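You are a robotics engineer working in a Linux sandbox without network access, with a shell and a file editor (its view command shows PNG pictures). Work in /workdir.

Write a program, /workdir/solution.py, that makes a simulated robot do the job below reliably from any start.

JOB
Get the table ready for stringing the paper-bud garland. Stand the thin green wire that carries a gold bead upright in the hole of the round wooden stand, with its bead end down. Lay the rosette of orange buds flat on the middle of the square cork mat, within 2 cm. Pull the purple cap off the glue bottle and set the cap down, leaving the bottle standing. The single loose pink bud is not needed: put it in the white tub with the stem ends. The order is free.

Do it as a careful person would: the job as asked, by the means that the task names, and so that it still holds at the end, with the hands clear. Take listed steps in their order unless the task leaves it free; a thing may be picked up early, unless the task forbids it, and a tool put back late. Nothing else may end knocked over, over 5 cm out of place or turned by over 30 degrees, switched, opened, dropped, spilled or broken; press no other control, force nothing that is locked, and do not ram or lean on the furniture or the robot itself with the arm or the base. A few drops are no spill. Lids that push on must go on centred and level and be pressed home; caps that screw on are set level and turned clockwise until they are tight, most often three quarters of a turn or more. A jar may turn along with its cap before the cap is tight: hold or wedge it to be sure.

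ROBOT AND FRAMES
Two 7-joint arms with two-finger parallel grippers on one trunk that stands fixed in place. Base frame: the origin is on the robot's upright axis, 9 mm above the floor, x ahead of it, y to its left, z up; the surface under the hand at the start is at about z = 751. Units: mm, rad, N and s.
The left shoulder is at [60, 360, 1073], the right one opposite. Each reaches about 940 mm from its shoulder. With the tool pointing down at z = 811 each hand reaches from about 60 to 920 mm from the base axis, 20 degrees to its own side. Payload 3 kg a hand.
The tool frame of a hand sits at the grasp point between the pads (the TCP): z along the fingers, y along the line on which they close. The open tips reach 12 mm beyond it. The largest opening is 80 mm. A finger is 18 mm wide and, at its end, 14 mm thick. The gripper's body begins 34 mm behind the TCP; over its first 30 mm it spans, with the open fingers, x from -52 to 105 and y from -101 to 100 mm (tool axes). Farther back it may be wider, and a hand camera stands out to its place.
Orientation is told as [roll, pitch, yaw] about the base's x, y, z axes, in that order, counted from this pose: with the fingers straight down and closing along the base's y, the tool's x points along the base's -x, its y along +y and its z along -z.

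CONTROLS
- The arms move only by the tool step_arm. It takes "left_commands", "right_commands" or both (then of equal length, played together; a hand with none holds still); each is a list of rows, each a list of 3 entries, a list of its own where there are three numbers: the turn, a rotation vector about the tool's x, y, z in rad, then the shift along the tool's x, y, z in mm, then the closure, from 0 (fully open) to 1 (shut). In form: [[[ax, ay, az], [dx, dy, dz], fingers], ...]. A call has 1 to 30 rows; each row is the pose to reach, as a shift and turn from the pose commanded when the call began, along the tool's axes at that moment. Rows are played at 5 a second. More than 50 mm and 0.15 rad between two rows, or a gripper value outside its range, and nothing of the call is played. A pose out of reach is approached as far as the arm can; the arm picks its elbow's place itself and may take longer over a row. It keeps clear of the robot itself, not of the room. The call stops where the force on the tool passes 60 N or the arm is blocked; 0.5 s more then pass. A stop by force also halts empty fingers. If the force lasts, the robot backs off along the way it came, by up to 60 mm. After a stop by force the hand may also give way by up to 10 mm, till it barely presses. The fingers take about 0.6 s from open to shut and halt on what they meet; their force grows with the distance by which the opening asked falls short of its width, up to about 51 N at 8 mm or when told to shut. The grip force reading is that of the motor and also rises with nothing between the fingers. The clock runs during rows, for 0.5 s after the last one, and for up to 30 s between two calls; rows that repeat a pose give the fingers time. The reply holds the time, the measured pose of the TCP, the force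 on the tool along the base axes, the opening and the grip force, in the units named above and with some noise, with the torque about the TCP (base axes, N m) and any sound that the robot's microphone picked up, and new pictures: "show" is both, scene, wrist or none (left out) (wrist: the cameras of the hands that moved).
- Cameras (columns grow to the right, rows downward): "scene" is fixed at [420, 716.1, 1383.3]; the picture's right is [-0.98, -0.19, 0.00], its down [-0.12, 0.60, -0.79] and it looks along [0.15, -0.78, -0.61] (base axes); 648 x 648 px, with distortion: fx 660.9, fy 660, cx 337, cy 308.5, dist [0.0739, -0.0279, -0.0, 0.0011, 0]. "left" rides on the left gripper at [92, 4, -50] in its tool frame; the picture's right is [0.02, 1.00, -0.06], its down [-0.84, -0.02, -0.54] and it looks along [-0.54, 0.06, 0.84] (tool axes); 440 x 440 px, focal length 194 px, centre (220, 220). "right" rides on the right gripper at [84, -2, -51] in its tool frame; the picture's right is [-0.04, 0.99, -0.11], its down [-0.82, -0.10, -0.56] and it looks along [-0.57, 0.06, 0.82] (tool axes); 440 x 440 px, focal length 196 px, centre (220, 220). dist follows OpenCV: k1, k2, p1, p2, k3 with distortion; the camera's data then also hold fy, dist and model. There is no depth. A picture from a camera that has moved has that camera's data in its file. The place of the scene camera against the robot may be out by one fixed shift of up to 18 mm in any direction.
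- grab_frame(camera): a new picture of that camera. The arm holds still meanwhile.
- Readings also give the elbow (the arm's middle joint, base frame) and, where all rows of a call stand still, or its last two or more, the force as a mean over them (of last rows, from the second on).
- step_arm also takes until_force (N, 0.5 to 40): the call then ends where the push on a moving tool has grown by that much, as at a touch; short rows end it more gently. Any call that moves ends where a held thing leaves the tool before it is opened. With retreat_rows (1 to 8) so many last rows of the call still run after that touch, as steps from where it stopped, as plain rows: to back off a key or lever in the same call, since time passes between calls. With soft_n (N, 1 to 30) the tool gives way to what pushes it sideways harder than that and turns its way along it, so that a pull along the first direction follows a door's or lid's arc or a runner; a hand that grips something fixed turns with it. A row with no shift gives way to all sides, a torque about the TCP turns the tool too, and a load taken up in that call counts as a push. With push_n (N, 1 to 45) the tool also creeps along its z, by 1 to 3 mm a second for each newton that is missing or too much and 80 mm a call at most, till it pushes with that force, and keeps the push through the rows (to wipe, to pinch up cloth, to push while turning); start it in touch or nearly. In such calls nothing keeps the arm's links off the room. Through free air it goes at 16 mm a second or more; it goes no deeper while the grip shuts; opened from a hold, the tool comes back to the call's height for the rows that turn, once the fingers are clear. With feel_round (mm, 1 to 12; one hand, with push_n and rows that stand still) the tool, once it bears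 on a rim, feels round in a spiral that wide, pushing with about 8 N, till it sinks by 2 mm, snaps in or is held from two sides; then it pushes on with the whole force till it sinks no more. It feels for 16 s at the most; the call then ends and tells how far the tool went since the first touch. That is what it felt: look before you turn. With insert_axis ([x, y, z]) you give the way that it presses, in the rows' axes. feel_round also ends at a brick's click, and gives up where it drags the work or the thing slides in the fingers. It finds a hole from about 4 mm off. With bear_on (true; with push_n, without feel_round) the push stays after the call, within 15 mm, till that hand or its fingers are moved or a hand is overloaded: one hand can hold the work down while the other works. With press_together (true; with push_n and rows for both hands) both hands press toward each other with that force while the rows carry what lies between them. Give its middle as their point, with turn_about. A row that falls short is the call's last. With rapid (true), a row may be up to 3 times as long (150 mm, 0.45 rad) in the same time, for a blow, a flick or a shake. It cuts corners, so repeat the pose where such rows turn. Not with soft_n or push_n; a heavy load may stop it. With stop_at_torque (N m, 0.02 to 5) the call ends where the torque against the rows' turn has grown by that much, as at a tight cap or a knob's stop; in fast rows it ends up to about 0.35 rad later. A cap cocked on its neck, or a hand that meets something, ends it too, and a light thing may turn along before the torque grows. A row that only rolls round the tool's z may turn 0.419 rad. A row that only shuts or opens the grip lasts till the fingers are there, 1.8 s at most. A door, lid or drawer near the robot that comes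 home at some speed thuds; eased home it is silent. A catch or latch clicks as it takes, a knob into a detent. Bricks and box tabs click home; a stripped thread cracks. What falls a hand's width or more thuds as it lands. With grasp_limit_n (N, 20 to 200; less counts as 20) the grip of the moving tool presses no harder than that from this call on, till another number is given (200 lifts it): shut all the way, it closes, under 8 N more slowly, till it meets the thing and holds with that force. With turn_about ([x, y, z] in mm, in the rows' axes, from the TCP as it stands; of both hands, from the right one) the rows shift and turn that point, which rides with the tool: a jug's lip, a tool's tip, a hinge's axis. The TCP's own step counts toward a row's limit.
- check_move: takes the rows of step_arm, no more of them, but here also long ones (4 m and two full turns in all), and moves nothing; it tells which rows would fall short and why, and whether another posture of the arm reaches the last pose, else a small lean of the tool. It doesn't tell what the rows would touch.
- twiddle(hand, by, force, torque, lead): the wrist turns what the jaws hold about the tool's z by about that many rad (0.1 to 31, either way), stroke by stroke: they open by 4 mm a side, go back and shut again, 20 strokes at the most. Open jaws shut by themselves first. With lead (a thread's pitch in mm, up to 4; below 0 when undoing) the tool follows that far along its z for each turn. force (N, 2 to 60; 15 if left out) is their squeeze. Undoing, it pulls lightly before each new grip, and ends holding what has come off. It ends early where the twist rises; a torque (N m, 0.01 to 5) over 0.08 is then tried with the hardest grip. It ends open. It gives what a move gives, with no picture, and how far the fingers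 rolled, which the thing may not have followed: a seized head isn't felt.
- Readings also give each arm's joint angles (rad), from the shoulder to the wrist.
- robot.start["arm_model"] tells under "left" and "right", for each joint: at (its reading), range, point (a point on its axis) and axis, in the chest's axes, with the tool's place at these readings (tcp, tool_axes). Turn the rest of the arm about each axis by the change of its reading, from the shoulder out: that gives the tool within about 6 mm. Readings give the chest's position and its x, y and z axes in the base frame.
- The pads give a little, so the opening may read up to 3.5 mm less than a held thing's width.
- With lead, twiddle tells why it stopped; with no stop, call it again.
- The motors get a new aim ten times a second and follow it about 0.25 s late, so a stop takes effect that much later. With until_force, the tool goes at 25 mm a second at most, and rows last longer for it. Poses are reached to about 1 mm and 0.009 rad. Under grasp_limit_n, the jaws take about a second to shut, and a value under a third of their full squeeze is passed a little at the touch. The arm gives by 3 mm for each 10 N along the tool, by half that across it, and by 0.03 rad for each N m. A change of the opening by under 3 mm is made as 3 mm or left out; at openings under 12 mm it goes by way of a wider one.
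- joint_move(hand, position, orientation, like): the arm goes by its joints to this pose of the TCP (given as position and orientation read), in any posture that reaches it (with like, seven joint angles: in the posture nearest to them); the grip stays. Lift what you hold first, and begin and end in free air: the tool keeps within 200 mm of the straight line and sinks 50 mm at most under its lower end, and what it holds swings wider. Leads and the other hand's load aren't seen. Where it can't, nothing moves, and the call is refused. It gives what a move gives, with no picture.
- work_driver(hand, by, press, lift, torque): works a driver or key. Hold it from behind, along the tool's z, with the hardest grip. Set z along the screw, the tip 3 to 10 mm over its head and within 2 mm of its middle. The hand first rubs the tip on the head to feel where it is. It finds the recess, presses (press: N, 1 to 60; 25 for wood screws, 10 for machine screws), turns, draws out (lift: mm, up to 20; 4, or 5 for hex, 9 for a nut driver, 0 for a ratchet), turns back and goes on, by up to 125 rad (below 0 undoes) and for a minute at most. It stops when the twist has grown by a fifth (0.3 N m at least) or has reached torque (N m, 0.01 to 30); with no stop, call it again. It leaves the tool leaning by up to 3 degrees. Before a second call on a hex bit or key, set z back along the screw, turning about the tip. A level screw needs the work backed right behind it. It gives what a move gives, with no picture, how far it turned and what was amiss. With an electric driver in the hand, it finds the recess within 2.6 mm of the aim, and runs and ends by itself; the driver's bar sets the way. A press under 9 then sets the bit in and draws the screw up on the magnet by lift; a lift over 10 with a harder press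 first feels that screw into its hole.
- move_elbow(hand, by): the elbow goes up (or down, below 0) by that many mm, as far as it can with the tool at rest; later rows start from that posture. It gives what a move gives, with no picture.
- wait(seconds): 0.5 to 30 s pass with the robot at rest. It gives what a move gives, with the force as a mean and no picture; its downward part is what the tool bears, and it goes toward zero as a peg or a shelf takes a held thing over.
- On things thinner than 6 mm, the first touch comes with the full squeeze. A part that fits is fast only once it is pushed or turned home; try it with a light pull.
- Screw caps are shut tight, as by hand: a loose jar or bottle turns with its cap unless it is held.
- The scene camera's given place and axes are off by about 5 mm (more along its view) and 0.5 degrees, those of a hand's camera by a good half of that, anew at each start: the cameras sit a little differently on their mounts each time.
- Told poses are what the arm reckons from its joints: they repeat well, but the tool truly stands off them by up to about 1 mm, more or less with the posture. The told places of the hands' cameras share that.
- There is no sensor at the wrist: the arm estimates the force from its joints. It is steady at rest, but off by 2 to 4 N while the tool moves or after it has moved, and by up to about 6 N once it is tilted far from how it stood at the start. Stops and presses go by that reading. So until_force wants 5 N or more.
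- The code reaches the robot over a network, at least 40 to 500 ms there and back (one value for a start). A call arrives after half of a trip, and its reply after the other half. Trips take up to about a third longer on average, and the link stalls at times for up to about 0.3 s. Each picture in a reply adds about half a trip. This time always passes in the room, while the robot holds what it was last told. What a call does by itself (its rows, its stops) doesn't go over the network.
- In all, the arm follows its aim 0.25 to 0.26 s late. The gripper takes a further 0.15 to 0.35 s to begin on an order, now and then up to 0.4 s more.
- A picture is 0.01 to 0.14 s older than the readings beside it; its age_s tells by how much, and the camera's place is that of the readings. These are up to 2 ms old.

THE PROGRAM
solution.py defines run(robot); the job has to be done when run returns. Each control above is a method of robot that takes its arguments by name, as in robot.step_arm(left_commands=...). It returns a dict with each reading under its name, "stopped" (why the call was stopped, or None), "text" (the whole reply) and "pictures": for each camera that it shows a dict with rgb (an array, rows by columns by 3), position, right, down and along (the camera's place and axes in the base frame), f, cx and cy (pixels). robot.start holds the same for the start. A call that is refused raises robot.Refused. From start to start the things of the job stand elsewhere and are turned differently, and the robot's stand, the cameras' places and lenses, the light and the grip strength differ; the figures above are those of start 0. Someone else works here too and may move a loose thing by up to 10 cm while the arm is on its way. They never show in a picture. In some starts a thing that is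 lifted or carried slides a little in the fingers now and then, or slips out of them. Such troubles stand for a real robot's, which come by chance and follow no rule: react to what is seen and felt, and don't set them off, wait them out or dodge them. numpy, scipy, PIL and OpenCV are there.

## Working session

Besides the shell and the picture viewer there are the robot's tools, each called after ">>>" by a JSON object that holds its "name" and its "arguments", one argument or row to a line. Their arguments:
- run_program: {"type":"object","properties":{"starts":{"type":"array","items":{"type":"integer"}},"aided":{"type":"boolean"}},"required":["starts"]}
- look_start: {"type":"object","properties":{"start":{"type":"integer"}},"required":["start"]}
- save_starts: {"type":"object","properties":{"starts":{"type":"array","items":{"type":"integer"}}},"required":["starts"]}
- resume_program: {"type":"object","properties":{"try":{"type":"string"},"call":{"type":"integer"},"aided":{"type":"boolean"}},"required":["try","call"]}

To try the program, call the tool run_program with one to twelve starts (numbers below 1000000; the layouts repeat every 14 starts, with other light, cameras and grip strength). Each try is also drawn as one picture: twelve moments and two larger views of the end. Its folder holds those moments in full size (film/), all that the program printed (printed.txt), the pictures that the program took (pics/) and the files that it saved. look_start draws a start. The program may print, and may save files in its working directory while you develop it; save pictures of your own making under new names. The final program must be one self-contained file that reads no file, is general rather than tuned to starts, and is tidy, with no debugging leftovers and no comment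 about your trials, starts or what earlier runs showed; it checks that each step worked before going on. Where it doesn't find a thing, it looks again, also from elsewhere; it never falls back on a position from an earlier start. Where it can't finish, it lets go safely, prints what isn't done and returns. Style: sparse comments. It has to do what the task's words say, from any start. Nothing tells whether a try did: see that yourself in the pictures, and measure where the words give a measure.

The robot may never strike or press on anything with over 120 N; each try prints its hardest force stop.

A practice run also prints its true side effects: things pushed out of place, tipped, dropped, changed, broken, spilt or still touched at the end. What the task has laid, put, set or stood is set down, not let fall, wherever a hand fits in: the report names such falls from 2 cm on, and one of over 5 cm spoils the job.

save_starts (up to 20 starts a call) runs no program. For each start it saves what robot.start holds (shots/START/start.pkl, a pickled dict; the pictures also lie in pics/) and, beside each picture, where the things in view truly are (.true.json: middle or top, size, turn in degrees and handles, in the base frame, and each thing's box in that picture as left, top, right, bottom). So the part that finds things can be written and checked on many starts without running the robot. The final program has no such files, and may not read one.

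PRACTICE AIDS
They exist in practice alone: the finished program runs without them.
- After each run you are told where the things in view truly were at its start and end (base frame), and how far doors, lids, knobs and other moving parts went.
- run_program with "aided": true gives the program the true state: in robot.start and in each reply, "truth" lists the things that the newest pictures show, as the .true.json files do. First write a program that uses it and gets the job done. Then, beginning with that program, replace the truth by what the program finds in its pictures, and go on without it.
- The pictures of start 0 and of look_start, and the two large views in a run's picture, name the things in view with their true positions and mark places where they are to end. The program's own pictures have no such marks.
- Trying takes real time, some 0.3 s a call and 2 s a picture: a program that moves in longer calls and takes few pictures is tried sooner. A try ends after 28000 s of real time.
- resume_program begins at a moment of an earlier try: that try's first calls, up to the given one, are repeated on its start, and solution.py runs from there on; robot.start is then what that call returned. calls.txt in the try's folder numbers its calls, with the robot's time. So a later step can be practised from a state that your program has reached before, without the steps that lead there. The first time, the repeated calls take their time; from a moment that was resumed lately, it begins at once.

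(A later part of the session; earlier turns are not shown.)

```bash
cd /workdir && cat dev/src/d_arm.py dev/src/e_plan.py
```

```text
# ---------------------------------------------------------------- the arms

@dataclass
class Pose:
    """One pose of a tool, or an array of them."""
    position: np.ndarray
    axes: np.ndarray

    def __getitem__(self, index):
        return Pose(self.position[index], self.axes[index])

    def moved(self, shift):
        return Pose(self.position + shift, self.axes)

    def raised(self, by):
        return self.moved(by * UP)

    def backed(self, by):
        return self.moved(-by * self.axes[..., 2])

    def turned(self, rotation, about):
        return Pose(about + rotation @ (self.position - about), rotation @ self.axes)

    def place(self, points):
        return self.position[..., None, :] + points @ np.swapaxes(self.axes, -1, -2)

    def local(self, points):
        return (points - self.position) @ self.axes

    def rotation_to(self, other):
        """Rotation vectors in this pose's own axes."""
        return Rotation.from_matrix(np.swapaxes(self.axes, -1, -2) @ other.axes).as_rotvec()


def tool(position, yaw=0., lean=0., spin=0.):
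    """The fingers point down, leaning toward the yaw; without spin the camera is on the lower side."""
    return Pose(np.array(position, float), turn('z', yaw) @ turn('y', -lean) @ FINGERS_DOWN @ turn('z', spin))


def stack(poses):
    poses = [stack(pose) if isinstance(pose, (list, tuple)) else pose for pose in poses]
    return Pose(np.array([pose.position for pose in poses]), np.array([pose.axes for pose in poses]))


def box(*spans):
    ticks = [np.linspace(low, high, int(np.ceil((high - low) / 23)) + 1) for low, high in spans]
    return np.stack(np.meshgrid(*ticks), -1).reshape(-1, 3)


def finger_points(opening):
    finger = box((-9, 9), (opening / 2, opening / 2 + 14), (-34, 12))
    return np.vstack([finger, finger * [1, -1, 1]])


HAND_POINTS = np.vstack([box((-23, 23), (-101, 101), (-100, -36)), box((-32, 32), (-40, 40), (-105, -85)),
                         box((-52, -52), (-16, 16), (-74, -44)), box((62, 62), (-62, 62), (-145, -125)),
                         box((78, 98), (-18, 18), (-90, -47)), box((112, 112), (-18, 18), (-90, -58)),
                         box((45, 70), (-12, 12), (-115, -85))])
BALL = np.vstack([-UP, UP, *[at(circles(np.cos(a), 8)[0], np.sin(a)) for a in (-.8, 0, .8)]])
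# Balls that make up the forearm: toward the elbow, to the inner side, radius.
FOREARM = np.array([[0, 78, 60], [0, 40, 60], [0, 0, 56], [70, 92, 40], [120, 85, 40], [180, 50, 54], [230, 0, 62]])
HOME_JOINTS = np.array([0, .3, 0, 2, 0, 1, 0])
SEEDS = np.array([[0, .5, 0, 2, roll, .8, spin] for roll in (-1.5, 0, 1.5) for spin in (-2.6, -.8, 1)])


class Chain:
    """The kinematics of one arm, for many postures at a time."""

    def __init__(self, model, chest):
        self.rest = np.array(model['at'])
        self.low, self.high = np.array(model['range']).T
        self.points = chest.place(np.array(model['point']))
        self.hinges = unit(np.array(model['axis']) @ chest.axes.T)
        axes = Rotation.from_matrix(chest.axes @ np.array(model['tool_axes']).T).as_matrix()
        self.tool = Pose(chest.place(np.array([model['tcp']]))[0], axes)
        self.shoulder = self.points[0]

    def forward(self, joints):
        """The tool's poses, and a point and the direction of each joint's axis."""
        rotation, shift = np.tile(np.eye(3), (len(joints), 1, 1)), np.zeros((len(joints), 3))
        points, hinges = [], []
        for point, hinge, angle in zip(self.points, self.hinges, (joints - self.rest).T[..., None, None]):
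            points.append(rotation @ point + shift)
            hinges.append(rotation @ hinge)
            cross = np.cross(np.eye(3), hinge)
            rotation = rotation @ (np.eye(3) + np.sin(angle) * cross + (1 - np.cos(angle)) * cross @ cross)
            shift = points[-1] - rotation @ point
        pose = Pose(rotation @ self.tool.position + shift, rotation @ self.tool.axes)
        return pose, np.stack(points, 1), np.stack(hinges, 1)

    def inverse(self, goal, joints, steps=50):
        """Damped least squares, elbow up and off the joint limits: the postures and whether they get there."""
        for left in range(steps, -1, -1):
            pose, points, hinges = self.forward(joints)
            twist = Rotation.from_matrix(goal.axes @ np.swapaxes(pose.axes, 1, 2)).as_rotvec()
            error = np.c_[(goal.position - pose.position) / 300, twist]
            if not left:
                return joints, norm(error) < .004
            lever = np.concatenate([np.cross(hinges, pose.position[:, None] - points) / 300, hinges], 2)
            jacobian = np.swapaxes(lever, 1, 2)
            solver = lever @ np.linalg.inv(jacobian @ lever + (.02 if left > 15 else .002) * np.eye(6))
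            pull = .6 * (np.maximum(self.low + .35 - joints, 0) - np.maximum(joints - self.high + .35, 0))
            pull[:, 2] -= .15 * joints[:, 2]
            pull *= left > 10
            step = (solver @ (error[..., None] - jacobian @ pull[..., None]))[..., 0] + pull
            step /= np.maximum(1, abs(step).max(1, keepdims=True) / .35)
            joints = np.clip(joints + step, self.low + .03, self.high - .03)

    def solve(self, goal, seed):
        joints, reached = self.inverse(stack([goal]), seed[None])
        if not reached[0]:
            raise Trouble('a pose is out of reach')
        return joints[0]

    def strain(self, joints):
        """What speaks against a posture: joints near their limits, a stretched or swung-out elbow."""
        room = np.minimum(joints - self.low, self.high - joints)
        return 30 * (ramp(room, .45, .03) ** 2).sum(-1) + 8 * joints[..., 2] ** 2 + 10 * ramp(joints[..., 3], 1., .4)

    def link_points(self, joints):
        """Points on the wrist and on the forearm, with room for the arm's own choice of its elbow."""
        pose, points, hinges = self.forward(joints)
        along = hinges[:, 4] * np.sign(self.hinges[4] @ (self.points[3] - self.points[5]))
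        inward = hinges[:, 5] * -np.sign(self.shoulder[1])
        forearm = points[:, 5, None] + FOREARM[:, :1] * along[:, None] + FOREARM[:, 1:2] * inward[:, None]
        knuckle = (forearm[:, :1] - pose.position[:, None]) @ pose.axes
        swung = np.concatenate([pose.place(knuckle @ turn('z', angle)) for angle in (-30, 30)], 1)
        balls = (pose.place(np.outer((-135, -180, -225, -250), UP))[:, :, None] + 52 * BALL,
                 forearm[:, :, None] + FOREARM[:, 2, None, None] * BALL, swung[:, :, None] + FOREARM[0, 2] * BALL)
        return np.concatenate(balls, 1).reshape(len(joints), -1, 3)


class Link:
    """The robot, with its latest readings."""

    def __init__(self, robot):
        self.robot, self.readings = robot, robot.start

    def play(self, rows, **options):
        try:
            self.readings = self.robot.step_arm(**{arm.side + '_commands': r for arm, r in rows.items()}, **options)
        except self.robot.Refused as refusal:
            raise Trouble(f'a move was refused: {refusal}') from None
        return self.readings['stopped']


class Arm:
    def __init__(self, link, side):
        self.link, self.side = link, side
        self.outward = 1 if side == 'left' else -1
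        chest = Pose(np.array(link.readings['chest position']), np.array(link.readings['chest axes']).T)
        self.chain = Chain(link.readings['arm_model'][side], chest)
        self.opening = 80.
        self.load = None

    def reading(self, name):
        return np.array(self.link.readings[f'{self.side}_{name}'], float)

    @property
    def pose(self):
        axes = Rotation.from_euler('xyz', self.reading('orientation')).as_matrix() @ FINGERS_DOWN
        return Pose(self.reading('position'), axes)

    @property
    def joints(self):
        return self.reading('joint angles')

    @property
    def gap(self):
        return float(self.reading('finger_gap'))

    def outline(self):
        return np.vstack([self.pose.place(HAND_POINTS), self.chain.link_points(self.joints[None])[0]])

    def row(self, rotation=(0., 0., 0.), shift=(0., 0., 0.), opening=None):
        return [[*map(float, rotation)], [*map(float, shift)], 1 - (opening or self.opening) / 80]

    def line(self, goal, pace, count=1):
        rotation, shift = self.pose.rotation_to(goal), self.pose.local(goal.position)
        count = int(np.ceil(max(count, norm(shift) / pace, norm(rotation) / .13)))
        return [self.row(rotation * k / count, shift * k / count) for k in range(1, count + 1)]

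    def play(self, rows, **options):
        stopped = self.link.play({self: rows}, **options)
        if stopped:
            kind = Touch if 'as much as was asked' in stopped else Slip if 'left the tool' in stopped else Trouble
            raise kind(f'the {self.side} hand {stopped.split(";")[0]}')

    def move(self, goal, pace=40, **options):
        """Goes straight to the pose."""
        while len(rows := self.line(goal, pace)) > 29:
            before = self.pose.position
            self.play(rows[:29], **options)
            if norm(self.pose.position - before) < pace:
                raise Trouble(f'the {self.side} hand is stuck')
        self.play(rows + rows[-1:], **options)
        if norm(self.pose.position - goal.position) > 2.5:
            self.play(self.line(goal, pace)[:30], **options)
        if norm(self.pose.position - goal.position) > 6 or norm(self.pose.rotation_to(goal)) > .06:
            raise Trouble(f'the {self.side} hand fell short of a pose')

    def follow(self, path, pace):
        """Plays a dense path of poses, thinned out to rows."""
        steps = np.maximum(norm(np.diff(path.position, axis=0)) / pace, norm(path[:-1].rotation_to(path[1:])) / .115)
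        run = np.r_[0, np.cumsum(steps)]
        count = int(np.ceil(run[-1])) + 1
        marks = np.searchsorted(run, np.linspace(0, run[-1], count + 1)[1:] - 1e-6)
        for part in np.array_split(marks, int(np.ceil(count / 20))):
            self.play([self.row(self.pose.rotation_to(path[k]), self.pose.local(path[k].position)) for k in part])
            if norm(self.pose.position - path[part[-1]].position) > 25:
                raise Trouble(f'the {self.side} hand fell short on its way')

    def nudge(self, shift, pace=10):
        """Shifts the tool and leaves its turn as it is."""
        count = max(1, int(np.ceil(norm(shift) / pace)))
        rows = [self.row(shift=shift @ self.pose.axes * k / count) for k in range(1, count + 1)]
        self.play(rows + rows[-1:])

    def feel(self, shift, force=5, pace=2):
        """Shifts the tool slowly; tells whether it met something."""
        count = min(30, int(np.ceil(norm(shift) / pace)))
        rows = [self.row(shift=shift @ self.pose.axes * k / count) for k in range(1, count + 1)]
        try:
            self.play(rows, until_force=force)
        except Touch:
            return True
        return False

    def open(self, opening=80., gently=False):
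        self.opening, self.load = opening, None
        self.play([self.row(opening=min(self.gap + 6, opening))] * 3 * gently + [self.row()] * 2)

    def shut(self, force, opening=0.):
        self.opening = opening
        self.play([self.row()] * 4, grasp_limit_n=force)
        return self.gap

    def pinch(self, opening):
        """Closes to a set opening on a soft thing, whose giving way may be taken for a slip."""
        self.opening = opening
        self.link.play({self: [self.row()] * 4})


# ---------------------------------------------------------------- what is in the way

LEVELS = np.array([0, 7, 14, 24, 36, 70, 110, 160, 220, 290])
SCRAP_HEIGHT, CLUTTER_HEIGHT = 4, 36


def footprint(thing, margin):
    points = KINDS[thing.kind].outline @ turn('z', thing.yaw)[:2, :2].T + thing.xy
    points = (points[:, None] + circles(margin, 12)).reshape(-1, 2)
    return cv2.convexHull(np.rint(GRID.cells(points)).astype(np.int32))


class Ground:
    """The clutter besides the known things. Where a picture shows the cloth, the air in front of it is empty."""

    def __init__(self, views, table, things):
        self.empty = np.array([np.max([view.read(view.blue, at(GRID.xy, table + level)) for view in views], 0) > .5
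                               for level in LEVELS])
        cloth = max(blobs(cv2.erode(self.empty[0].astype(np.uint8), disc(1))), key=len, default=None)
        if cloth is None:
            raise Trouble('the table is not to be seen')
        top = cv2.fillConvexPoly(np.zeros(GRID.xy.shape[:2], np.uint8), cv2.convexHull(cloth.astype(np.int32)), 1)
        self.inset = cv2.distanceTransform(top, cv2.DIST_L2, 5) * GRID.step
        patches = ndimage.label(~self.empty[0])[0]
        self.empty |= np.isin(patches, patches[top == 0]) & (self.inset < 45) & (norm(GRID.xy) < 600)
        heights = np.where(self.empty.any(0), LEVELS[self.empty.argmax(0)], CLUTTER_HEIGHT)
        self.heights = heights.clip(0, CLUTTER_HEIGHT).astype(np.uint8)
        for thing in things:
            cv2.fillConvexPoly(self.heights, footprint(thing, 14), 0)
        for columns, rows in map(np.transpose, blobs(self.heights > 0)):
            if np.median(self.heights[rows, columns]) <= 14:
                self.heights[rows, columns] = SCRAP_HEIGHT


class Obstacles:
    """A height map of the clutter and of some of the known things."""

    def __init__(self, ground, table, things):
        self.table, self.empty = table, ground.empty
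        heights = ground.heights.copy()
        for thing in sorted(things, key=lambda thing: KINDS[thing.kind].height):
            kind = KINDS[thing.kind]
            cv2.fillConvexPoly(heights, footprint(thing, kind.margin), int(kind.height + thing.base))
        self.room = cv2.distanceTransform((heights == 0).astype(np.uint8), cv2.DIST_L2, 5) * GRID.step
        self.room = np.minimum(self.room, ground.inset - 30)
        self.near = cv2.dilate(heights, disc(2)).astype(float)
        self.wide = cv2.dilate(heights, disc(7)).astype(float)

    def body_hazard(self, points):
        """A cost for each set of points; infinite where they would strike something."""
        z = points[..., 2] - self.table
        level = np.searchsorted(LEVELS, z).clip(0, len(LEVELS) - 1)
        unseen = (z > CLUTTER_HEIGHT) & (z < LEVELS[-1]) & ~GRID.read(self.empty, points, level)
        cost = 60 * (z < GRID.read(self.wide, points) + 12).mean(-1) + 6 * unseen.mean(-1)
        return np.where((z < GRID.read(self.near, points) + 4).any(-1), np.inf, cost)

    def tip_hazard(self, points):
        """The same for fingers and what they hold, which may come down to the table and close to low things."""
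        z = points[..., 2] - self.table
        near, wide = GRID.read(self.near, points), GRID.read(self.wide, points)
        scraping = (near > 0) & (z < near)
        cost = 10 * scraping.any(-1) + 100 * scraping.mean(-1) + 6 * ((wide > 0) & (z < wide)).mean(-1)
        return np.where((scraping & (near > CLUTTER_HEIGHT)).any(-1) | (z < -8).any(-1), np.inf, cost)

    def hand_hazard(self, poses, tips):
        return self.body_hazard(poses.place(HAND_POINTS)) + self.tip_hazard(poses.place(tips))

    def highest(self, start, end, radius):
        """The height of what lies along a straight way of that half width."""
        way = np.linspace(start, end, int(norm(end - start) / 6) + 2)
        return GRID.read(self.near, way[:, None, None] + circles((0, radius / 2, radius), 16)).max()


@dataclass
class Leg:
    """One arm's part in each of a number of options: the poses to go through, first to last."""
    arm: Arm
    routes: list
    obstacles: Obstacles
    opening: float
    least_bend: float = .8

    def rate(self, poses):
        """The cost and the postures for each of these routes."""
        chain, (count, length) = self.arm.chain, poses.position.shape[:2]
        index = np.repeat(np.arange(count), len(SEEDS))
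        joints, reached = chain.inverse(poses[index, -1], np.tile(SEEDS, (count, 1)))
        cost, postures = np.where(reached, 0., np.inf), np.repeat(joints[:, None], length, 1)
        for k in reversed(range(length)):
            live = np.flatnonzero(np.isfinite(cost))
            if not len(live):
                break
            later = postures[live, min(k + 1, length - 1)]
            joints, reached = chain.inverse(poses[index[live], k], later, 22)
            postures[live, k] = joints
            jump = abs(joints - later).max(1)
            reached &= joints[:, 3] > self.least_bend
            cost[live] += np.where(reached & (jump < 1.2), chain.strain(joints) / length + 8 * jump ** 2, np.inf)
            cost[live] += self.obstacles.body_hazard(chain.link_points(joints))
        cost += .7 * abs(postures[:, 0] - self.arm.joints).sum(1)
        best = cost.reshape(count, -1).argmin(1) + np.arange(count) * len(SEEDS)
        return cost[best], postures[best]


@dataclass
class Plan:
    cost: float
    option: int
    legs: tuple
    starts: list

    @property
    def arm(self):
        return self.legs[0].arm

    @property
    def route(self):
        return self.legs[0].routes[self.option]


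def choose(costs, *legs):
    """The cheapest option that all the arms can go through, or None."""
    costs = np.array(costs, float)
    if not len(costs):
        return None
    poses = [stack(leg.routes) for leg in legs]
    for leg, pose in zip(legs, poses):
        costs += leg.obstacles.hand_hazard(pose, finger_points(leg.opening)).sum(1)
        for back, reach in ((0, 941), (207, 815)):
            costs[(norm(pose.backed(back).position - leg.arm.chain.shoulder) > reach).any(1)] = np.inf
    order = [k for k in np.argsort(costs) if np.isfinite(costs[k])][:240]
    best = None
    for first in range(0, len(order), 20):
        batch = order[first:first + 20]
        if best and best.cost < costs[batch[0]] + 12:
            break
        rated = [leg.rate(pose[batch]) for leg, pose in zip(legs, poses)]
        totals = costs[batch] + sum(cost for cost, _ in rated)
        k = totals.argmin()
        if totals[k] < (best.cost if best else np.inf):
            best = Plan(totals[k], batch[k], legs, [postures[k, 0] for _, postures in rated])
    return best


def cheapest(plans):
    return min(filter(None, plans), key=lambda plan: plan.cost, default=None)


def way_round(arm, goal, obstacles, tips, other, floor):
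    """A clear path in joint space to the posture, going over at the floor's height or above, or None."""
    chain, ends = arm.chain, np.array([arm.joints, goal])
    poses = chain.forward(ends)[0]
    neighbour = cKDTree(other.outline())
    for height in floor + np.array([0, 40, 90, 150, 220, 300]):
        lift = np.maximum(obstacles.table + height - poses.position[:, 2], 0)
        raised, reached = chain.inverse(poses.moved(np.outer(lift, UP)), ends, 25)
        raised = np.where((reached & (lift > 0))[:, None], raised, ends)
        stops = [ends[0], *raised, ends[1]]
        joints = np.vstack([np.linspace(a, b, int(abs(a - b).max() / .006) + 2) for a, b in zip(stops, stops[1:])])
        path = chain.forward(joints)[0]
        underway = np.minimum(norm(path.position - poses.position[0]), norm(path.position - poses.position[1])) > 15
        checked = np.flatnonzero(underway)[::4]
        if not len(checked):
            return path
        body = np.concatenate([path[checked].place(HAND_POINTS), chain.link_points(joints[checked])], 1)
        ahead = path[checked].place(tips)
        if (np.isfinite(obstacles.body_hazard(body)).all() and (obstacles.tip_hazard(ahead) < 10).all()
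                and ahead[..., 2].min() > min(obstacles.table + 4, poses.place(tips)[..., 2].min())
                and neighbour.query(body[:, ::3], distance_upper_bound=20)[0].min() > 20):
            return path
    return None
```

```bash
cd /workdir && cat dev/src/f_scene.py; cat dev/x_debug.py; cat dev/tr.sh
```

```text
# ---------------------------------------------------------------- keeping track of the table

# Where the left hand looks from: x, y, height over the table, yaw, lean. The right hand mirrors it.
NEAR, FAR = (520, 190, 270, 0, -20), (720, 170, 350, 0, -5)
OUTWARD, INWARD = (600, 210, 250, 70, -15), (600, 180, 250, -85, -10)
CLOSE_IN, OUTER, FAR_INWARD = (400, 170, 230, 0, -20), (560, 400, 260, 0, -10), (740, 170, 340, -50, -5)
PARKED = (400, 430, 320, 0, 0)


class Scene:
    """The height of the table and the places of the things, as the hands' cameras show them."""

    def __init__(self, link, arms):
        self.link, self.arms = link, arms
        self.table, self.felt = ROUGH_TABLE_HEIGHT, False
        self.mounts = {arm.side: np.zeros(6) for arm in arms}
        self.marks, self.things, self.ground = [], {}, None
        self.seen, self.placed = set(), set()
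        self.sought = ['mat', 'tub', 'stand', 'bottle', 'rosette', 'bud', 'wire']

    def station(self, arm, x, y, height, yaw, lean):
        return tool((x, y * arm.outward, self.table + height), yaw * arm.outward, lean)

    def look(self, arm):
        picture = self.link.robot.grab_frame(camera=arm.side)['pictures'][arm.side]
        return View(picture, arm.side, self.mounts[arm.side])

    def go_both(self, station):
        goals = {arm: self.station(arm, *station) for arm in self.arms}
        count = max(len(arm.line(goal, 45)) for arm, goal in goals.items())
        rows = {arm: arm.line(goal, 45, count) for arm, goal in goals.items()}
        stopped = self.link.play({arm: r + r[-1:] for arm, r in rows.items()})
        if stopped:
            raise Trouble(f'the hands {stopped}')

    def survey(self, stations):
        """Looks over the whole table with both hands and leaves them parked."""
        views = []
        for station in stations:
            self.go_both(station)
            views += [self.look(arm) for arm in self.arms]
        self.go_both(PARKED)
        if not self.marks:
            self.marks = [(s.kind, s.view, s.view.project(at(s.xy, self.table + KINDS[kind].middle)))
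                          for kind in self.sought if KINDS[kind].middle
                          for s in self.sightings(kind, views) if s.score > .75]
            self.calibrate()
            for view in views:
                view.remount(self.mounts[view.side])
        self.seen = {kind for kind in self.sought if self.locate(kind, views)}
        self.ground = Ground(views, self.table, [self.things[kind] for kind in self.seen])

    def calibrate(self):
        """Finds how the cameras sit on their brackets and the height of the table, from the things seen by both."""
        kinds = sorted({kind for kind, _, _ in self.marks})
        places = [np.median([view.on_plane(pixel, self.table + KINDS[k].middle)
                             for k, view, pixel in self.marks if k == kind], 0) for kind in kinds]

        def misfit(guess):
            mounts, table = dict(zip(self.mounts, guess[:12].reshape(2, 6) * MOUNT_SPREAD)), guess[12]
            places = dict(zip(kinds, guess[13:].reshape(-1, 2)))
            for view in {view for _, view, _ in self.marks}:
                view.remount(mounts[view.side])
            errors = [view.project(at(places[kind], table + KINDS[kind].middle)) - pixel
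                      for kind, view, pixel in self.marks]
            return np.r_[np.ravel(errors) / .4, guess[:12], (table - self.table) / (.2 if self.felt else 30)]

        best = least_squares(misfit, np.r_[np.zeros(12), self.table, np.ravel(places)], loss='soft_l1', f_scale=1.5).x
        self.mounts = dict(zip(self.mounts, best[:12].reshape(2, 6) * MOUNT_SPREAD))
        if not self.felt:
            self.table = best[12]

    def note_touch(self, height):
        if not self.felt or abs(height - self.table) < 3:
            first, self.table, self.felt = not self.felt, height, True
            if first:
                self.calibrate()

    def sightings(self, kind, views, within=np.inf):
        """The sightings, one from each picture, of the place that the pictures support best."""
        centre = self.things[kind].xy if kind in self.things else np.zeros(2)
        found = [replace(s, view=view) for view in views for s in KINDS[kind].finder(view, self.table, self.things)
                 if s.score > .3 and norm(s.xy - centre) < within]
        found.sort(key=lambda s: s.score)
        groups = [list({s.view: s for s in found if norm(s.xy - lead.xy) < 25}.values())
                  for lead in found if lead.score > .45]
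        return max(groups, key=lambda group: sum(s.score ** 3 for s in group), default=[])

    def is_at(self, kind, xy):
        return kind in self.things and norm(self.things[kind].xy - xy) < 25

    def locate(self, kind, views, within=np.inf):
        group = self.sightings(kind, views, within)
        strayed = group and kind in self.placed and not self.is_at(kind, group[0].xy)
        if not group or len(views) > 1 and sum(s.score for s in group) < (1.5 if strayed else .75):
            return None
        weights = [s.score ** 3 / s.view.pixel_size(at(s.xy, self.table)) ** 2 for s in group]
        best = group[np.argmax(weights)]
        self.things[kind] = replace(best, xy=np.average([s.xy for s in group], 0, weights))
        return self.things[kind]

    def check(self, kind, arm):
        """Finds the thing anew from where the hand is, and notices if the bottle has been moved."""
        view = self.look(arm)
        if kind != 'bottle' and 'bottle' in self.things:
            for bottle in self.sightings('bottle', [view], 150):
                if bottle.score > .6 and norm(bottle.xy - self.things['bottle'].xy) > 12:
                    self.things['bottle'] = bottle
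        return self.locate(kind, [view], 150)

    def obstacles(self, *ignored):
        things = [thing for thing in self.things.values() if thing.kind not in ignored]
        if 'wire' in self.placed:
            things.append(replace(self.things['stand'], kind='standing wire'))
        return Obstacles(self.ground, self.table, things)

    def free_spots(self, obstacles, radius, step=5):
        """Places on the cloth with that much room round them, and how much they have."""
        room = obstacles.room[::step, ::step]
        return GRID.xy[::step, ::step][room > radius], room[room > radius]
import time as _time, pickle as _pickle, traceback as _tb
np.set_printoptions(precision=1, suppress=True, linewidth=200)
_LOG=open('trace.txt','w',buffering=1); _N=[0]; _T0=_time.time(); _JOB=[]; _PICS={}
def _log(*a): print('[%3d %5.0f]'%(_N[0],_time.time()-_T0),*a,file=_LOG)
_print=print
def print(*a,**k):
    if 'file' in k: return _print(*a,**k)
    _log('PRINT',*a)
    if str(a[0])[:1].isupper(): _print('[%d]'%_N[0],str(a[0])[:230],*a[1:])
_NAMES={'cork mat':'mat','white tub':'tub','wire stand':'stand','glue bottle':'bottle','dyed paper bud':'bud','garland wire':'wire','glue cap':'cap'}
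class _Robot:
    def __init__(s,r): s.r=r; s.start=r.start; s.Refused=r.Refused; s.truth={}
    def note(s,rep):
        T=rep.get('truth') or []; T=T['things'] if isinstance(T,dict) else T
        for t in T:
            if t['name'] in _NAMES and 'centre' in t and 'size' in t:
                k=_NAMES[t['name']]; v=(t['centre'],t['yaw'],t['tilt'])
                if s.truth.get(k)!=v:
                    held=''
                    for a in (_JOB[0].arms if _JOB else []):
                        if a.load and a.load.kind==k and a.side+'_position' in rep:
                            P=Pose(np.array(rep[a.side+'_position']),Rotation.from_euler('xyz',rep[a.side+'_orientation']).as_matrix()@FINGERS_DOWN)
                            held='inhand %s'%P.local(np.array(v[0]))
                    _log('   truth',k,*v,held); s.truth[k]=v
    def __getattr__(s,name):
        def call(**k):
            _N[0]+=1; rep=getattr(s.r,name)(**k)
            if name=='step_arm':
                for h in('left','right'):
                    if h+'_commands' in k:
                        heard=[l for l in rep['text'].splitlines() if 'heard' in l]
                        _log(h[0],len(k[h+'_commands']),{a:b for a,b in k.items() if 'commands' not in a} or '',np.array(rep[h+'_position']),'gap',rep[h+'_finger_gap'],rep[h+'_grasp_force'],'F',np.array(rep[h+'_contact_force']),'q',np.array(rep[h+'_joint angles']),'TOUCH' if 'as much as was' in (rep['stopped'] or '') else (rep['stopped'] or ''),*heard)
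            else:
                _log(name,k)
                if _JOB: 
                    j=_JOB[0]; _PICS[_N[0]]=dict(mounts=dict(j.scene.mounts),table=j.table,things={a:replace(b,view=None).__dict__ for a,b in j.things.items()},readings={a:b for a,b in j.link.readings.items() if a not in('pictures','truth','text')},truth=dict(s.truth))
            s.note(rep)
            if name!='step_arm' and _N[0] in _PICS: _PICS[_N[0]]['truth']=dict(s.truth)
            return rep
        return call
def _trace(cls,names,show=lambda r:''):
    for n in names:
        def wrap(f,n=n):
            def g(self,*a,**k):
                t=_time.time(); _a=[x.side if isinstance(x,Arm) else x for x in a if isinstance(x,(str,Arm))]
                if show is None: _log('>>',n,*_a)
                r=f(self,*a,**k)
                if show: _log('  <',n,*_a,show(r),'(%.1fs)'%(_time.time()-t))
                return r
            return g
        setattr(cls,n,wrap(getattr(cls,n)))
_trace(Job,['transfer','uncap','stand_wire','return_bottle','carry_bottle','recover','survey','pull_cap','move_bottle_aside','draw_stand_nearer'],None)
_trace(Job,[n for n in dir(Job) if n.endswith('_plan')],lambda p:p and (p.arm.side,round(float(p.cost),1),p.option,p.starts[0].round(1).tolist()))
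_trace(Job,['touch_down','holds'],lambda r:r if r is None else round(float(r),1))
_trace(Scene,['locate'],lambda t:t and (t.xy.round(1).tolist(),round(float(t.yaw),1),t.base,round(float(t.score),2)))
_fh=find_hole
def find_hole(*a):
    r=_fh(*a); _log('  < hole',r); return r
def run(robot):
    r=_Robot(robot); r.note(robot.start); j=Job(r); _JOB.append(j)
    try: j.do()
    finally:
        _log('table',j.table,j.scene.mounts); _pickle.dump(_PICS,open('state.pkl','wb'))
#!/bin/bash
# tr.sh tag from to : part of a trace
awk -F'[][ ]+' -v a=$2 -v b=$3 '$2>=a && $2<=b' /workdir/runs/$1*/trace.txt | sed -E 's/np.int64\(([0-9]+)\)/\1/; s/ +/ /g; s/; the commanded pose is now the measured one//; s/\{.until_force.: /{uf /; s/\{.grasp_limit_n.: /{gl /; s/grab_frame \{.camera.: /pic /; s/^\[ ?([0-9]+) [0-9]+\]/\1/' | grep -v "^[0-9]* pic" | sed -E "s/ q \[[^]]*\]/${Q}/" | cut -c1-${4:-170}
```

```bash
cd /workdir && sed -n 1,300p dev/src/g_job.py
```

```text
# ---------------------------------------------------------------- the job

HOVER, CARRY, FINGERTIP = 150, 62, 12
MOST_ROUNDS, MOST_TRIES = 24, 4
GENTLE_GRIP, FIRM_GRIP, FULL_GRIP = 20, 30, 200
# The wire is held by its bead; in the tool's axes these are the bead's place and the way to the tip.
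WIRE_LEAN, THREAD_DEPTH, THREAD_REACH = 25, 13, 932
THREAD_LEAN = 90 + np.degrees(WIRE_SLOPE) - WIRE_LEAN
BEAD_SEAT, WIRE_WAY = np.array([3., 0., 8.3]), turn('y', -THREAD_LEAN)[:, 2]
FINGER_CORNER = np.array([9., 0., FINGERTIP])
COLLAR_HOLD, BODY_HOLD, CAP_HOLD, PULL = 90, 62, 121.5, 32


@dataclass
class Grasp:
    """How a thing is taken: the opening before, the gap that shows it is held, and its extent in the hand."""
    opening: float
    gaps: tuple
    points: np.ndarray


GRASPS = {
    'bud': Grasp(30, (1.5, 12), box((-28, 28), (-5, 5), (5, 12))),
    'rosette': Grasp(76, (36, 58), box((-27, 27), (-27, 27), (4, 12))),
    'cap': Grasp(36, (5, 27), box((-14, 14), (-7, 7), (0, 19))),
    'wire': Grasp(32, (8, 15), BEAD_SEAT + np.outer(np.linspace(WIRE_STUB, WIRE_STUB - WIRE_LENGTH, 15), WIRE_WAY)),
    'bottle': Grasp(56, (16, 24), np.zeros((0, 3))),
}


@dataclass
class Load:
    """What a hand holds, and where it can be set down if things go wrong."""
    kind: str
    points: np.ndarray
    refuge: Pose
    joints: np.ndarray


def tracked(pose, before, after):
    """The pose, shifted and turned as the thing's estimate was."""
    period = KINDS[before.kind].symmetry
    angle = (after.yaw - before.yaw + period / 2) % period - period / 2 if period else 0.
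    return pose.turned(turn('z', angle), at(before.xy, 0.)).moved(at(after.xy - before.xy, after.base - before.base))


def bead_pose(point, yaw, lean):
    pose = tool(point, yaw, lean)
    return pose.moved(-pose.axes @ BEAD_SEAT)


def upright(point, yaw):
    """The pose, leaning toward the yaw, in which the held wire stands with its tip on that point."""
    return bead_pose(point + WIRE_STUB * UP, yaw + 180, -THREAD_LEAN)


class Job:
    def __init__(self, robot):
        self.link = Link(robot)
        self.arms = [Arm(self.link, side) for side in ('left', 'right')]
        self.scene = Scene(self.link, self.arms)
        self.things, self.placed = self.scene.things, self.scene.placed
        self.failures = Counter()
        self.bottle_home = None

    @property
    def table(self):
        return self.scene.table

    def other(self, arm):
        return self.arms[1 - self.arms.index(arm)]

    # Getting about

    def travel(self, arm, joints, floor=HOVER + 20, ignored=()):
        tips = finger_points(arm.gap)
        if arm.load:
            tips = np.vstack([tips, arm.load.points])
        path = way_round(arm, joints, self.scene.obstacles(*ignored), tips, self.other(arm), floor)
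        if path is None:
            raise Trouble(f'there is no clear way for the {arm.side} hand')
        arm.follow(path, 28 if arm.load else 42)

    def park(self, arm):
        goal = self.scene.station(arm, *PARKED)
        if norm(arm.pose.position - goal.position) > 40 or norm(arm.pose.rotation_to(goal)) > .2:
            arm.opening = 80.
            self.travel(arm, arm.chain.solve(goal, HOME_JOINTS), HOVER + 50)

    def survey(self, *stations):
        if self.scene.ground:
            for arm in self.arms:
                self.park(arm)
        self.scene.survey(stations or (NEAR, FAR))

    def need(self, *kinds):
        for stations in ((OUTWARD, FAR, INWARD, NEAR), (CLOSE_IN, OUTER, FAR_INWARD, FAR, NEAR)):
            if not self.scene.seen.issuperset(kinds):
                self.survey(*stations)
        for kind in kinds:
            if kind not in self.scene.seen:
                raise Trouble(f'the {kind} is not to be seen')

    def confirm(self, kind, arm):
        """Looks at the thing from where the hand is, and if need be from higher up."""
        thing = self.scene.check(kind, arm)
        if not thing:
            arm.move(arm.pose.raised(max(self.table + HOVER + 50 - arm.pose.position[2], 10)))
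            thing = self.scene.check(kind, arm)
        if not thing:
            self.scene.seen.discard(kind)
            raise Trouble(f'the {kind} is not where it was')
        return thing

    def approach(self, kind, make_plan, looks, floor=HOVER + 20):
        """Goes through the first poses of a plan, looking at the thing; plans anew if it has been moved.

        Returns the plan and its route, corrected by what was seen last.
        """
        for _ in range(4):
            plan = make_plan()
            if not plan:
                raise Trouble(f'the {kind} is out of reach')
            arm, before, bottle = plan.arm, self.things[kind], self.things.get('bottle')
            if not self.other(arm).load:
                self.park(self.other(arm))
            if not arm.load:
                arm.opening = plan.legs[0].opening
            self.travel(arm, plan.starts[0], floor)
            route = plan.route
            for k in range(looks):
                arm.move(route[k])
                after = self.confirm(kind, arm)
                route = [tracked(pose, before, after) for pose in plan.route]
                if (norm(after.xy - before.xy) > 12 or norm(route[0].rotation_to(plan.route[0])) > .25
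                        or kind != 'bottle' and self.things.get('bottle') is not bottle):
                    if k:
                        arm.move(plan.route[0])
                    break
            else:
                if norm(arm.pose.position - route[looks - 1].position) > 16:
                    arm.move(route[looks - 1])
                return plan, route
        raise Trouble(f'the {kind} does not stay put')

    def touch_down(self, arm, pose, above, below):
        """Goes down to the pose by feel. Returns how far over it the hand met something, or None."""
        arm.move(pose.raised(above), 15)
        height = None
        while arm.feel(UP * (pose.position[2] - below - arm.pose.position[2])):
            earlier, height = height, arm.pose.position[2] - pose.position[2]
            if height < 2.5 or earlier is not None and earlier - height < 1.5:
                return height
        return None

    def withdraw(self, arm):
        arm.move(arm.pose.backed(45), 20)
        if arm.pose.position[2] < self.table + HOVER - 10:
            arm.move(arm.pose.raised(self.table + HOVER - arm.pose.position[2]))

    def set_down(self, arm, pose, play=(-6, 14)):
        """Lowers the load until it bears, lets go and withdraws."""
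        kind = arm.load.kind
        height = self.touch_down(arm, pose, 20, 8)
        if height is None or not play[0] < height < play[1]:
            raise Trouble(f'the {kind} did not come down where it should')
        if kind in ('bud', 'rosette'):
            arm.nudge(1.3 * UP)
        arm.open(min(arm.gap + 18, 80), gently=True)
        self.withdraw(arm)

    # Taking small things from the table

    def grasp_plan(self, arm, kind, *ignored):
        thing = self.things[kind]
        turns = {'rosette': range(0, 360, 45), 'wire': [0]}.get(kind, (0, -25, 25, 180, 155, 205))
        costs = [8 * (angle % 45 > 0) for angle in turns]
        poses = [tool(at(thing.xy, self.table + thing.base + FINGERTIP), thing.yaw + angle) for angle in turns]
        routes = [[pose.raised(by) for by in (HOVER - FINGERTIP, CARRY - FINGERTIP, 20, 0)] for pose in poses]
        if kind == 'wire':
            routes[0][-1] = bead_pose(at(thing.xy, self.table + BEAD_RADIUS), thing.yaw, WIRE_LEAN)
        within = ['tub'] * (thing.base == TUB_FLOOR) + ['mat'] * (thing.base == MAT_TOP)
        return choose(costs, Leg(arm, routes, self.scene.obstacles(kind, *within, *ignored), GRASPS[kind].opening))

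    def pick(self, kind, arm):
        _, route = self.approach(kind, lambda: self.grasp_plan(arm, kind), 2 if kind == 'wire' else 3)
        slack = 3 if self.scene.felt else 9
        height = self.touch_down(arm, route[-1], slack + 6, slack + 2)
        if height is None or height > slack + 1.5:
            raise Trouble(f'the fingers did not get down beside the {kind}')
        if kind != 'wire':
            arm.nudge(.7 * UP)
        if kind == 'rosette':
            arm.pinch(2 * ROSETTE_RADIUS - 4.5 - min(self.failures[kind], 2))
        else:
            arm.shut(GENTLE_GRIP, 5 if kind == 'wire' else 0)
        low, high = GRASPS[kind].gaps
        if not low < arm.gap < high:
            raise Trouble(f'the fingers did not shut on the {kind}')
        thing = self.things.pop(kind)
        self.placed.discard(kind)
        arm.load = Load(kind, GRASPS[kind].points, arm.pose, arm.joints)
        arm.move(arm.pose.raised(self.table + CARRY - arm.pose.position[2]), 12)
        if not self.holds(arm):
            raise Slip(f'the {kind} did not come up with the fingers')
        if not thing.base:
            self.scene.note_touch(self.table + height)
        return thing

    def holds(self, arm):
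        """Whether the load is still in the fingers; the gap can't tell that of the soft rosette."""
        kind, pose = arm.load.kind, arm.pose
        if kind == 'rosette':
            view = self.scene.look(arm)
            return view.read(view.green, pose.place(lathe(((9, 8), (12, 8), (15, 8))))).mean() > .1
        low, high = GRASPS[kind].gaps
        return low < arm.gap < high

    def able_arm(self, kind, *planners):
        """The arm that can best carry out all these plans for the thing; the bottle is moved if it is in the way."""
        def best(*ignored):
            choices = ([planner(arm, kind, *ignored) for planner in planners] for arm in self.arms)
            return min(filter(all, choices), key=lambda plans: sum(plan.cost for plan in plans), default=None)

        found = best()
        if not found and 'bottle' in self.things and (unhindered := best('bottle')):
            self.move_bottle_aside(unhindered)
            found = best()
        if not found:
            raise Trouble(f'no hand can bring the {kind} to its place')
        return found[0].arm

    # The bud and the rosette

    def laying_plan(self, arm, target, *ignored):
        height = self.table + FINGERTIP + {'tub': TUB_FLOOR, 'mat': MAT_TOP}[target]
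        thing = self.things[target]
        poses = [tool(at(thing.xy, height), thing.yaw + yaw) for yaw in range(0, 360, 30)]
        routes = [[pose.raised(self.table + CARRY - height), pose] for pose in poses]
        return choose([0] * len(routes), Leg(arm, routes, self.scene.obstacles(target, *ignored), 50))

    def transfer(self, kind, target):
        self.need(kind, target)
        arm = self.able_arm(kind, self.grasp_plan, lambda arm, *ignored: self.laying_plan(arm, target, *ignored))
        thing = self.pick(kind, arm)
        _, route = self.approach(target, lambda: self.laying_plan(arm, target), 1, CARRY)
        self.set_down(arm, route[-1])
        self.things[kind] = replace(thing, xy=self.things[target].xy)
        self.scene.check(target, arm)
        self.confirm(kind, arm)
        self.placed.add(kind)

    def bud_is_away(self):
        return 'bud' in self.placed and self.things['tub'].covers(self.things['bud'].xy, np.subtract(TUB_SIZE, 10))

    def rosette_is_laid(self):
        return 'rosette' in self.placed and norm(self.things['rosette'].xy - self.things['mat'].xy) < 11

    # Moving the bottle

    def bottle_spots(self, obstacles):
        """Free places for the bottle, with a cost for getting it there."""
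        start = self.things['bottle'].xy
        spots, room = self.scene.free_spots(obstacles, BOTTLE_RADIUS + 22)
        near = norm(spots - start) < 480
        spots, room = spots[near], room[near]
        hurdles = np.array([obstacles.highest(start, spot, BOTTLE_RADIUS) for spot in spots])
        costs = norm(spots - start) / 12 + hurdles / 2 + 12 * ramp(room, 75, 40)
        return spots[hurdles <= CLUTTER_HEIGHT], costs[hurdles <= CLUTTER_HEIGHT]

    def carrying_plan(self, goal):
        start, obstacles = self.things['bottle'].xy, self.scene.obstacles('bottle')
        lift, costs, routes = obstacles.highest(start, goal, BOTTLE_RADIUS) + 12, [], []
        for yaw, lean in product(range(-180, 180, 30), (0, 20)):
            pose = tool(at(start, 0.), yaw, lean)
            pose = pose.raised(self.table + COLLAR_HOLD - pose.place(finger_points(0))[:, 2].min())
            there = pose.moved(at(goal - start, 0.))
            routes.append([pose.raised(95), pose.raised(50), pose, pose.raised(lift), there.raised(lift), there])
            costs.append(lean / 4)
        return cheapest(choose(costs, Leg(arm, routes, obstacles, GRASPS['bottle'].opening)) for arm in self.arms)

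    def carry_bottle(self, goal):
        """Takes the bottle by its collar and carries it upright and unturned, just clear of what lies between."""
        plan, route = self.approach('bottle', lambda: self.carrying_plan(goal), 2, HOVER + 50)
        arm, pose, bottle = plan.arm, route[2], self.things['bottle']
        if self.bottle_home is None:
            self.bottle_home = bottle.xy
        arm.move(pose, 8, until_force=8)
        low, high = GRASPS['bottle'].gaps
        if arm.shut(FIRM_GRIP) > high:
            arm.open(GRASPS['bottle'].opening, gently=True)
            pose = pose.raised(3.5)
            arm.move(pose)
            arm.shut(FIRM_GRIP)
        if not low < arm.gap < high:
            raise Trouble('the fingers did not shut on the collar of the bottle')
        arm.load = Load('bottle', GRASPS['bottle'].points, pose, arm.joints)
        lift, there = route[3].position[2] - route[2].position[2], pose.moved(at(goal - bottle.xy, 0.))
```

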